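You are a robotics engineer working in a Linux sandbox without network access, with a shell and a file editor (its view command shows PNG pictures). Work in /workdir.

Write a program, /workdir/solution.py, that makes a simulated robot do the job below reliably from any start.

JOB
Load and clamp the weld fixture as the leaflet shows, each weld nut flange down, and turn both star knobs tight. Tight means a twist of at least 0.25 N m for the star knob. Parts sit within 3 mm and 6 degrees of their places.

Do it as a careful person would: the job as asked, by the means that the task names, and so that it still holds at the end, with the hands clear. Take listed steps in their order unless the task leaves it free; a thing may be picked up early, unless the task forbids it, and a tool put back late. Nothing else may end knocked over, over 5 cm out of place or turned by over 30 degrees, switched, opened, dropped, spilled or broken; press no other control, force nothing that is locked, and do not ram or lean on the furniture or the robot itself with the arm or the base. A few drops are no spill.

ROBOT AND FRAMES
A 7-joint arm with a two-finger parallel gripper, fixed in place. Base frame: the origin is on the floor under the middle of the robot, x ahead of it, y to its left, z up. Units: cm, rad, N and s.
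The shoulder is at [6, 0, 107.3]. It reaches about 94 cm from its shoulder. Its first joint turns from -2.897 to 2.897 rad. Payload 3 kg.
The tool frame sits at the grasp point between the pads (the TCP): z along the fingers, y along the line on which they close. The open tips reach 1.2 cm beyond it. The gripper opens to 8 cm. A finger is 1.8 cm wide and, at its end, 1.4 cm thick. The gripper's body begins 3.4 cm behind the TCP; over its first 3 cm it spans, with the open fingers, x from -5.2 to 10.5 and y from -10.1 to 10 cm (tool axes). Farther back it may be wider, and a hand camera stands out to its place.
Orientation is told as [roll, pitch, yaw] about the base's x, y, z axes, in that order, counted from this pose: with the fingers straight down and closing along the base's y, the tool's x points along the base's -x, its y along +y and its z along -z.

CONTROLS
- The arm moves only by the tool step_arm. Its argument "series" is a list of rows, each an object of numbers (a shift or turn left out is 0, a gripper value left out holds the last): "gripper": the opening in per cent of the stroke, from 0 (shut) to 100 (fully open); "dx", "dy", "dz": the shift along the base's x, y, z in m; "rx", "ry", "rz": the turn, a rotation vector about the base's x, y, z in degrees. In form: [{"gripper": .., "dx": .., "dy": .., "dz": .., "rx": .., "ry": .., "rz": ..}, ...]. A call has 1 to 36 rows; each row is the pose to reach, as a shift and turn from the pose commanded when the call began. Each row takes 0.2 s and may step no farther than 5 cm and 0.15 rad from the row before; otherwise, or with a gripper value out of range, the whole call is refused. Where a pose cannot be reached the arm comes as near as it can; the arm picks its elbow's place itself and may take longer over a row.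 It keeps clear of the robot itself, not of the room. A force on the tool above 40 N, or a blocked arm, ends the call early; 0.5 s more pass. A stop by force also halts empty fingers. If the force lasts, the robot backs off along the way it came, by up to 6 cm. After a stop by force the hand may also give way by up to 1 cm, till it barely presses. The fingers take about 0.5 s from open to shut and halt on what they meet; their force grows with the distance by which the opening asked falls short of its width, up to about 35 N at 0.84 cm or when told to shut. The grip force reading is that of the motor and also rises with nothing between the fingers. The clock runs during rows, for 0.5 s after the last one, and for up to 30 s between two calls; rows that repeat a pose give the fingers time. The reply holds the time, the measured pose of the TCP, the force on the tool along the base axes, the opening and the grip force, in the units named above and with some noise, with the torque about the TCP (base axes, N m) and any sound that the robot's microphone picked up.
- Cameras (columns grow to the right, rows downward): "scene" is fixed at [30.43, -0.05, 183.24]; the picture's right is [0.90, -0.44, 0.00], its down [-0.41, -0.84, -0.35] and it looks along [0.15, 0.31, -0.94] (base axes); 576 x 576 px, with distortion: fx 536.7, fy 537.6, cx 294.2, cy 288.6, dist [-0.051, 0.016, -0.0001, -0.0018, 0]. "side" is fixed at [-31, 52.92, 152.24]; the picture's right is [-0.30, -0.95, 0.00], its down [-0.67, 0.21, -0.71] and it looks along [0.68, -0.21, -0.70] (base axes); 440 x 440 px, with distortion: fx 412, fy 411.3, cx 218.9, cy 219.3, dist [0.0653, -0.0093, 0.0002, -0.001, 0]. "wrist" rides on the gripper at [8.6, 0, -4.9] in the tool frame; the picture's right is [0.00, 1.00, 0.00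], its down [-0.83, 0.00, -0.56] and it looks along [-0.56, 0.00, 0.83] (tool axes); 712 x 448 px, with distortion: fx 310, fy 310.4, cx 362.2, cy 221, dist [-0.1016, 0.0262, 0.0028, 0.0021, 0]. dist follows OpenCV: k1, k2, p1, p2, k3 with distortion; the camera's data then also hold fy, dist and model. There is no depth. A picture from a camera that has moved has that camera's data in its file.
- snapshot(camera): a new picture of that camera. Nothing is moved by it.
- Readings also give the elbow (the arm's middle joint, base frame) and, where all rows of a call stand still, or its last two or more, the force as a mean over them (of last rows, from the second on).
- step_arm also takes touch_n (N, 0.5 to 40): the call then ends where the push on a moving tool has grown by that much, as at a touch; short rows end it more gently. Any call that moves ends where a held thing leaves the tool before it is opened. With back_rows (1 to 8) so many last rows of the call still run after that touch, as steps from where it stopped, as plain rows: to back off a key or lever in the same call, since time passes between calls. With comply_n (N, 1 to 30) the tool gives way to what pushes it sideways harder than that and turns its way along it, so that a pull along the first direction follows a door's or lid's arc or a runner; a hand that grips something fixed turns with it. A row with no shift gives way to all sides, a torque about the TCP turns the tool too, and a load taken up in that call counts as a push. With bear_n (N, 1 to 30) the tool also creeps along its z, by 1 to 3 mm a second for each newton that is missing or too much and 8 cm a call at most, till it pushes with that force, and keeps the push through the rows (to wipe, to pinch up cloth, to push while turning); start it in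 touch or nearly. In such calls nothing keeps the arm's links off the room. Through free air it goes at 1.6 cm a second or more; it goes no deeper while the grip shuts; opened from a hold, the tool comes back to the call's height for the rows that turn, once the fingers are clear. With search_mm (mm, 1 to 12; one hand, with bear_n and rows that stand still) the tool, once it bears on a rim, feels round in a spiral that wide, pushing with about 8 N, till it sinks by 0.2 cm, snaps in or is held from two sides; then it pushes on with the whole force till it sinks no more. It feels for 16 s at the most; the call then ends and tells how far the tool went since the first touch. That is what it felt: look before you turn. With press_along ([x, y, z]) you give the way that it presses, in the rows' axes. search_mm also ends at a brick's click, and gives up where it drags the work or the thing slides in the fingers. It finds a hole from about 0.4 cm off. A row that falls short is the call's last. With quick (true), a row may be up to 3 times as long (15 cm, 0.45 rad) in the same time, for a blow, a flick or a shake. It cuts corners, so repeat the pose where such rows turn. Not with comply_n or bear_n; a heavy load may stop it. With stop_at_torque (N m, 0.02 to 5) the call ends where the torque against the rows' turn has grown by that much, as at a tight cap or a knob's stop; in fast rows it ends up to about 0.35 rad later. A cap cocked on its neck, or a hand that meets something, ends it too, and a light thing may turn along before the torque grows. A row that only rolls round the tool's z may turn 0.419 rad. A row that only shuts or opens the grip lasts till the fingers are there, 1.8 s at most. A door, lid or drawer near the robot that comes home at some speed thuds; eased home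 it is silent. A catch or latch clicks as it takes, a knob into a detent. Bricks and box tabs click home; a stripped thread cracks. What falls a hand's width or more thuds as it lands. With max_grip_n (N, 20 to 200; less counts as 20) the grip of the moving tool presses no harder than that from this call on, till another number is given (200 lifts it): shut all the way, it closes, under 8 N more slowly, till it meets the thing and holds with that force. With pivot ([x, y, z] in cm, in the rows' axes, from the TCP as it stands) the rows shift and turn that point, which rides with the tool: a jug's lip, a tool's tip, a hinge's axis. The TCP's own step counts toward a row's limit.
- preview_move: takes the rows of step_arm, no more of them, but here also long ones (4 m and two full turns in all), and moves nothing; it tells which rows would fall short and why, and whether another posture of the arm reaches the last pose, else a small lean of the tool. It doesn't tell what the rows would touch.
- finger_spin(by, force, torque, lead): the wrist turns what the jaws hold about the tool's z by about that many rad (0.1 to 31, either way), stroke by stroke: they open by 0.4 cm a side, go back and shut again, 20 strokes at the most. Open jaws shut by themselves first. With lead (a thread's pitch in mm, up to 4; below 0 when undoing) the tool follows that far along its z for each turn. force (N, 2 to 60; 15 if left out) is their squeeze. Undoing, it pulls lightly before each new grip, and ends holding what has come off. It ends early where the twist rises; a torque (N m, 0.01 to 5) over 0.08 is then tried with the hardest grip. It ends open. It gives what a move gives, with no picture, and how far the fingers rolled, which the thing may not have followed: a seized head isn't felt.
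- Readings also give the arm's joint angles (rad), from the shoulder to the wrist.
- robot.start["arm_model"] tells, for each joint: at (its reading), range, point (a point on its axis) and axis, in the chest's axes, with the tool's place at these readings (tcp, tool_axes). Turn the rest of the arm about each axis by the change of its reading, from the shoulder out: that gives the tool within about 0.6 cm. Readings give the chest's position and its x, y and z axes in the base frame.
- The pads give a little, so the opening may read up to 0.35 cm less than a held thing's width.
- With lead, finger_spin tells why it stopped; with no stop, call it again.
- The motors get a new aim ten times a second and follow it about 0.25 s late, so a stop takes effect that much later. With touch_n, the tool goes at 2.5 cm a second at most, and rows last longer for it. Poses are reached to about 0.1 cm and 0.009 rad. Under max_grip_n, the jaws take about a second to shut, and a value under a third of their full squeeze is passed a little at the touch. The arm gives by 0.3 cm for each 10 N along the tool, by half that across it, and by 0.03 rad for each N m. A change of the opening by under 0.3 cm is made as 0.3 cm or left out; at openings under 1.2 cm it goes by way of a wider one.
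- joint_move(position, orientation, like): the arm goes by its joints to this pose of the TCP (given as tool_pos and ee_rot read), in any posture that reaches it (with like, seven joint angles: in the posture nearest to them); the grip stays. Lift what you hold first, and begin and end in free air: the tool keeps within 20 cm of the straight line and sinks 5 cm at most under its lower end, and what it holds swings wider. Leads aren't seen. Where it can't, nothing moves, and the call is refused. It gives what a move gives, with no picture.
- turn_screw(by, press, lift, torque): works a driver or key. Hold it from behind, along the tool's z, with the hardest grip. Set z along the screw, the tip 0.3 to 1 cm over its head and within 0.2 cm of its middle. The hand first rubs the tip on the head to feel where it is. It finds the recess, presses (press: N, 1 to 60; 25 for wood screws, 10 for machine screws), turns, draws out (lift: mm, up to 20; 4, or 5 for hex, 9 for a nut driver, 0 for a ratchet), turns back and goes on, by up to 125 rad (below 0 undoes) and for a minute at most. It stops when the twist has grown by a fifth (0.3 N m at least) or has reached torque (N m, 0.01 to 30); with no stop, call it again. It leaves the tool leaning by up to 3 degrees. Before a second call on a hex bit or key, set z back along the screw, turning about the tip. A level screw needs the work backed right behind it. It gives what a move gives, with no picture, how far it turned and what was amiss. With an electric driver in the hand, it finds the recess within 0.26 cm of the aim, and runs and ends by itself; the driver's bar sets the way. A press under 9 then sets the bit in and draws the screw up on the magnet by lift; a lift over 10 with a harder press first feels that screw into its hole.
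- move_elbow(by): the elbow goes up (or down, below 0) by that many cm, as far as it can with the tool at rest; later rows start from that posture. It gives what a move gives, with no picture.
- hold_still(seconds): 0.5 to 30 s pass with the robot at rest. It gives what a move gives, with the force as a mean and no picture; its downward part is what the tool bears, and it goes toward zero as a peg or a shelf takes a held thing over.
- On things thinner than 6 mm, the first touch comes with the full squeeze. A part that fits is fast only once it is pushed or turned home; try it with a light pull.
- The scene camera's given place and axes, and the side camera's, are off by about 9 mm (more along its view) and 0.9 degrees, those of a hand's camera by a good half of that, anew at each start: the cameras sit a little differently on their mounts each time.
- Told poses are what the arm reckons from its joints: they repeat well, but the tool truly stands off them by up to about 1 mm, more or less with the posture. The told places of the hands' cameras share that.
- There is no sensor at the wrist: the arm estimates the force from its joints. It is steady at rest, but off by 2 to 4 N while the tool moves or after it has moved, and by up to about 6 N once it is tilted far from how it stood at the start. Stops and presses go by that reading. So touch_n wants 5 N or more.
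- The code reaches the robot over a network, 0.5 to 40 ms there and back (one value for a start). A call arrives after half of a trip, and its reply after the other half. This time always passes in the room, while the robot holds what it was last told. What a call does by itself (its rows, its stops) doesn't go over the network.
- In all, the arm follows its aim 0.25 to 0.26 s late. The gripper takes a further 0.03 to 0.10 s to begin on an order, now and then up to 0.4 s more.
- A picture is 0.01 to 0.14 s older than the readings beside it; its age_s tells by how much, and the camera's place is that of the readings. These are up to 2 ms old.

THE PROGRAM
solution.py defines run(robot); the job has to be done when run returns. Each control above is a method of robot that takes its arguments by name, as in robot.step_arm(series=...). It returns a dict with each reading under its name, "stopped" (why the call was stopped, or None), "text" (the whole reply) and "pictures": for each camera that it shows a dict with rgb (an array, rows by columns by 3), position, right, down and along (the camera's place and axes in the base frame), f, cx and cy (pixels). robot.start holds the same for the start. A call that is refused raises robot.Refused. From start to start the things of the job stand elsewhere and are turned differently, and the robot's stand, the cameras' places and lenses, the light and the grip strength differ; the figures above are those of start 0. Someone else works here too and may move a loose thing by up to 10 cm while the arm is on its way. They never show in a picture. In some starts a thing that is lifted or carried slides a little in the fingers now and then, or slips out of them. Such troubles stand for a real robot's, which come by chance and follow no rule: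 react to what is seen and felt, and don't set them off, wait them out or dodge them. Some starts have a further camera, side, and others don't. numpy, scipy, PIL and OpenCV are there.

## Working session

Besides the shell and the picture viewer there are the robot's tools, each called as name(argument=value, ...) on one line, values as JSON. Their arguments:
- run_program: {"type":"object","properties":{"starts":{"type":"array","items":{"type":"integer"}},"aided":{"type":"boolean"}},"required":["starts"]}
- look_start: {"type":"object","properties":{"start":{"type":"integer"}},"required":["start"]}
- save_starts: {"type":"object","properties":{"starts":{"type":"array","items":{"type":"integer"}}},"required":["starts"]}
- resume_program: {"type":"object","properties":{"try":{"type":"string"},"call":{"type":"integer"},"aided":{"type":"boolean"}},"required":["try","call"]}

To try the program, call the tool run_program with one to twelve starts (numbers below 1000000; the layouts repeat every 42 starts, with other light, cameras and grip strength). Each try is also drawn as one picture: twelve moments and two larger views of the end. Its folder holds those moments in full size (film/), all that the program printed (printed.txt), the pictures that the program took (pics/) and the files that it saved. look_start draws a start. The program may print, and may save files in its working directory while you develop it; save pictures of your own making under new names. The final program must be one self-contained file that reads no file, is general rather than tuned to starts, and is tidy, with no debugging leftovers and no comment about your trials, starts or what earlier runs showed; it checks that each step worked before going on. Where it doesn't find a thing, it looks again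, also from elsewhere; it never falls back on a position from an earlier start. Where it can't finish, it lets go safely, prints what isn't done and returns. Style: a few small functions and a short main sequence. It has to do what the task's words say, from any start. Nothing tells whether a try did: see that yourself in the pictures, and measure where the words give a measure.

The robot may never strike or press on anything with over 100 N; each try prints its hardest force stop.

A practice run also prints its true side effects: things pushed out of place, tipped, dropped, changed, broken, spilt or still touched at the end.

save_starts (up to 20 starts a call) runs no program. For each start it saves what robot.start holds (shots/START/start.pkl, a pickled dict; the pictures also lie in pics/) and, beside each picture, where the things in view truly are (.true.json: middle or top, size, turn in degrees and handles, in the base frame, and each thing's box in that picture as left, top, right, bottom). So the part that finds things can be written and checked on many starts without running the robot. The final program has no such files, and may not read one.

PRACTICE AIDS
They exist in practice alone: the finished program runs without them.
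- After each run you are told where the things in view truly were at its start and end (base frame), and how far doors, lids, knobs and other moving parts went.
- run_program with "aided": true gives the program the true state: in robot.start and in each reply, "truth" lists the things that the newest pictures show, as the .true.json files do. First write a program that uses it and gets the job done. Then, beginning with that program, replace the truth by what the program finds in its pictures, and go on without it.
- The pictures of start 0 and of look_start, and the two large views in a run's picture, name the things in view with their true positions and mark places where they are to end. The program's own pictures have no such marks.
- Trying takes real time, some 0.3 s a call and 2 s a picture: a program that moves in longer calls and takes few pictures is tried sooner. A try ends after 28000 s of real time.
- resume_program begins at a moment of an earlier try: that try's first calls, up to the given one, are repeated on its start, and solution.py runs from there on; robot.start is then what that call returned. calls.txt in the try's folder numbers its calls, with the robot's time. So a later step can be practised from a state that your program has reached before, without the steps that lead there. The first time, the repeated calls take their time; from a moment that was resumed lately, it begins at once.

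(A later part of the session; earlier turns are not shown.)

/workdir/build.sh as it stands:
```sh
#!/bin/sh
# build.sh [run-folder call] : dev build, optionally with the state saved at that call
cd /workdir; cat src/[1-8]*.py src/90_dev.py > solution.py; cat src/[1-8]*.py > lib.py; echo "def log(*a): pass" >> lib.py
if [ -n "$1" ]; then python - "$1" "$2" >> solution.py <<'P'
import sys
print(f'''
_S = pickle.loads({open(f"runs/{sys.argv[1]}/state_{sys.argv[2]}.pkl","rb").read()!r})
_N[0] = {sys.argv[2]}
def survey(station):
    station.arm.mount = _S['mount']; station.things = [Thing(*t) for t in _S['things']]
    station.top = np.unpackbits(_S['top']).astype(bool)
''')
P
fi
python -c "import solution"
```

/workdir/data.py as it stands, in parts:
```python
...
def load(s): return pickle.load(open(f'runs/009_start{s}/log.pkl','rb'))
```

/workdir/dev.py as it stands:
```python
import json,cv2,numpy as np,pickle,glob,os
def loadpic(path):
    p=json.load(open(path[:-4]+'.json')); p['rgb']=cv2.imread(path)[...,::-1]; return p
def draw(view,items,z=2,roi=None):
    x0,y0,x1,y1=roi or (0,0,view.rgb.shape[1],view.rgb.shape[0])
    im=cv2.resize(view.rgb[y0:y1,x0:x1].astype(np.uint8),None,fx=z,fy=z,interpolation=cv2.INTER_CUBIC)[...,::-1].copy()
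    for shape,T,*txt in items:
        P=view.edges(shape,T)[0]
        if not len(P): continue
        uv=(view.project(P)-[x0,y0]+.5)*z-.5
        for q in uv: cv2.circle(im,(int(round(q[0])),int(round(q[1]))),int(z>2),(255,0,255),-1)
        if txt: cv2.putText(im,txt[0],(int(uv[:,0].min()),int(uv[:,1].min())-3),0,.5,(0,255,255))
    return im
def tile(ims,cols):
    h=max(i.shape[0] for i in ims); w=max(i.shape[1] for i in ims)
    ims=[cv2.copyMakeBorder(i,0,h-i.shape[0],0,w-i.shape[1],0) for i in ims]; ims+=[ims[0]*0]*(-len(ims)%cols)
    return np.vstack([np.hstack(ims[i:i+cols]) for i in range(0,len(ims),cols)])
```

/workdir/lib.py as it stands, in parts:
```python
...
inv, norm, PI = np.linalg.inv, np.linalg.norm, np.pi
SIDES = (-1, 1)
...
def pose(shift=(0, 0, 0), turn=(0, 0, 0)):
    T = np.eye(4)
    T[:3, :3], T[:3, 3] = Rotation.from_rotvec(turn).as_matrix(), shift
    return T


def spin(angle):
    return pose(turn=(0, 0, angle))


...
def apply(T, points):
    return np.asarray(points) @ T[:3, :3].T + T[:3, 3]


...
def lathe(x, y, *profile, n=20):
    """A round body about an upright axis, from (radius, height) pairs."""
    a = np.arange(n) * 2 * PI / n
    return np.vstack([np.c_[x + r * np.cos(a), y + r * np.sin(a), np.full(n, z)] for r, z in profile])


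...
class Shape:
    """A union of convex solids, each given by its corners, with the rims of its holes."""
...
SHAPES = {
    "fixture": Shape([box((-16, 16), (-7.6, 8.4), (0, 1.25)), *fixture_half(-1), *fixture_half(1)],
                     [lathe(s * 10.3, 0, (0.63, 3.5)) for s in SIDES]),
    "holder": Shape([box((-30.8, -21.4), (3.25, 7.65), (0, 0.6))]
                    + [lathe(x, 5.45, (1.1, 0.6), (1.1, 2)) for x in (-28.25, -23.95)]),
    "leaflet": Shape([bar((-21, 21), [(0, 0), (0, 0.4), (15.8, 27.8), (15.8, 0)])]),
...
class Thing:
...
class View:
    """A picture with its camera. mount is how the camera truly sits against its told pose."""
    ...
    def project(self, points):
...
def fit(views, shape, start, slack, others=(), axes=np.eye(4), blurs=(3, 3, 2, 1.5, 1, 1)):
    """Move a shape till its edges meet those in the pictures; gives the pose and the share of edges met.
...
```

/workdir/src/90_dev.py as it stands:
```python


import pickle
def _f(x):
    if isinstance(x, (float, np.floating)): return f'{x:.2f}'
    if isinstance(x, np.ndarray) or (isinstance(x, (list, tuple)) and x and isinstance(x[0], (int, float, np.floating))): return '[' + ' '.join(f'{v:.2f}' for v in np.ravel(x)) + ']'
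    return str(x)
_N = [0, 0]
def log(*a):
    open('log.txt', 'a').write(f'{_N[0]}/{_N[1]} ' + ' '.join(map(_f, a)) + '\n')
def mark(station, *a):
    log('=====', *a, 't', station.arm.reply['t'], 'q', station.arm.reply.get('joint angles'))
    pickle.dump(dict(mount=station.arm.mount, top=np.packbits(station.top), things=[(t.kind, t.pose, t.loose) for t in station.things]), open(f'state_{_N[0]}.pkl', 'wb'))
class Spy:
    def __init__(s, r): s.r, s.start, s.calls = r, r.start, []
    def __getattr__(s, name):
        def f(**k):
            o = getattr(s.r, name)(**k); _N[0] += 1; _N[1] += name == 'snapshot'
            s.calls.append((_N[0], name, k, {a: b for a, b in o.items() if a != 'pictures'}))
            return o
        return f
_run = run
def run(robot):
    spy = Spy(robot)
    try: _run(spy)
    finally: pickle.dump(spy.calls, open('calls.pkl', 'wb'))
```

View /workdir/v/k.png

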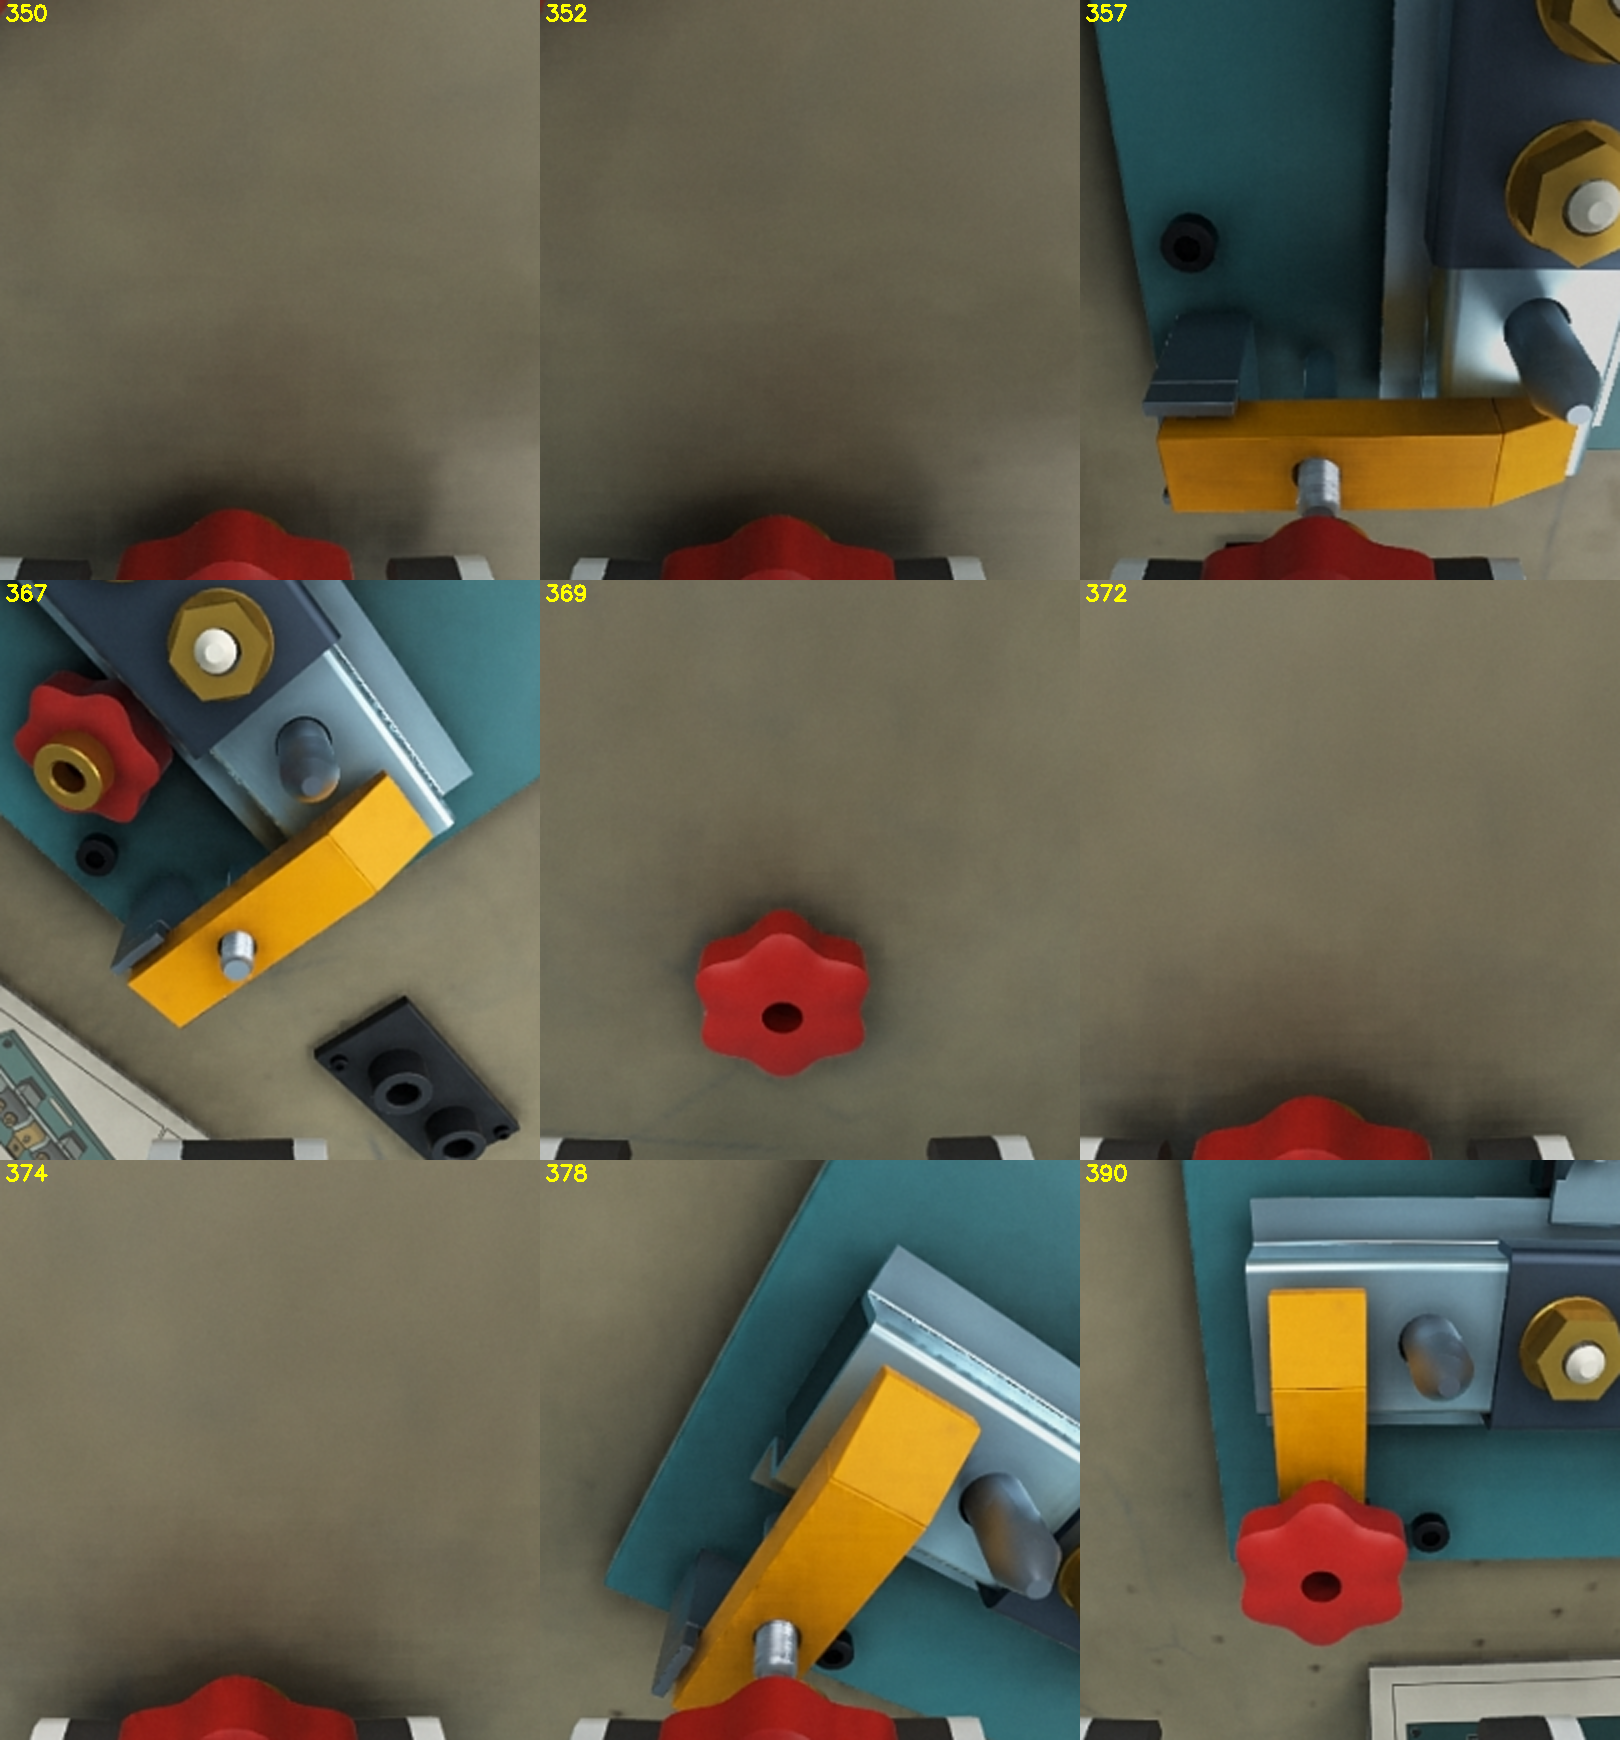

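```bash
cd /workdir && ./build.sh && cat > tknob.py <<'P'
import pickle,cv2,numpy as np,lib
from lib import *
from dev import *
from scipy.optimize import minimize
S=pickle.load(open('runs/011_start0/state_310.pkl','rb'))
def V(n,o): return View(loadpic(f'runs/011_start0/pics/{n}_wrist.png'),S['mount'],o)
th=[Thing(*t) for t in S['things']]; F=th[0].pose
kn=[t for t in th if t.kind=='knob']
v=[V(347,4.75),V(350,4.75),V(369,4.75),V(372,4.75),V(390,5.1)]
def shape(p):
    R,r,z0,z1,dz,dr,core,zc,hub=p
    return Shape([lathe(0,0,(hub,0),(hub,z0)),lathe(0,0,(core,z0),(core,z1-dz),(0.6,zc))]+[apply(spin(k*PI/3),np.vstack([lathe(s*R,0,(r,z0),(r,z1-dz),(r-dr,z1),n=12) for s in SIDES])) for k in range(3)],[lathe(0,0,(0.42,zc))])
near=lambda vv: min(kn,key=lambda t:norm(t.middle-vv.tool[:3,3])).pose
T3=max((fit([v[4]],SHAPES['knob'],F@pose((12.8,4.2,5.3),(0,0,a)),(.1,.1,.1,.005,.005,.2)) for a in np.arange(0,1.04,.1)),key=lambda f:f[1])[0]
groups=[(v[0:2],near(v[0]),0.01),(v[2:4],near(v[2]),0.01),(v[4:],T3,0.1)]
def score(p,show=False):
    sh=shape(p); out=[fit(vs,sh,T,(.3,.3,z,.003,.003,.1),blurs=(4,3,2,1.5,1)) for vs,T,z in groups]
    if show:
        ims=[]
        for (vs,T0,_),(T,s) in zip(groups,out):
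            print(s,(inv(F)@T)[:3,3],(T-T0)[:3,3])
            for vv in vs:
                u=vv.project([apply(T,(0,0,1.2))])[0].astype(int); ims.append(draw(vv,[(sh,T)],4,(u[0]-70,u[1]-60,u[0]+70,u[1]+60)))
        cv2.imwrite('v/k.png',tile(ims,3))
    return -np.mean([s for _,s in out])
if __name__=='__main__':
    p=np.array([1.35,0.58,0.9,1.95,0.1,0.1,1.55,2.1,0.9])
    print(score(p))
    r=minimize(score,p,method='Nelder-Mead',options=dict(maxfev=200,initial_simplex=np.vstack([p,p+np.eye(9)*0.07])))
    print(r.x.round(2),r.fun); score(r.x,True)
P
time python tknob.py
```

```text
-0.47341411180573134
[1.28 0.71 0.98 1.93 0.04 0.05 1.66 2.1  0.82] -0.7957615095716882
0.7865508811193272 [19.52947754 -7.15623515 -0.02211935] [ 0.01293922 -0.05450661  0.00642275]
0.7154502638320576 [ 2.98967594e+01 -6.17588562e+00 -2.61096231e-02] [ 0.08856273  0.03531266 -0.00859857]
0.8852833837636798 [12.76543604  4.16258865  5.33540643] [-0.00523443  0.00184458  0.01480608]
real	0m18.293s
user	0m18.407s
sys	0m0.056s
```

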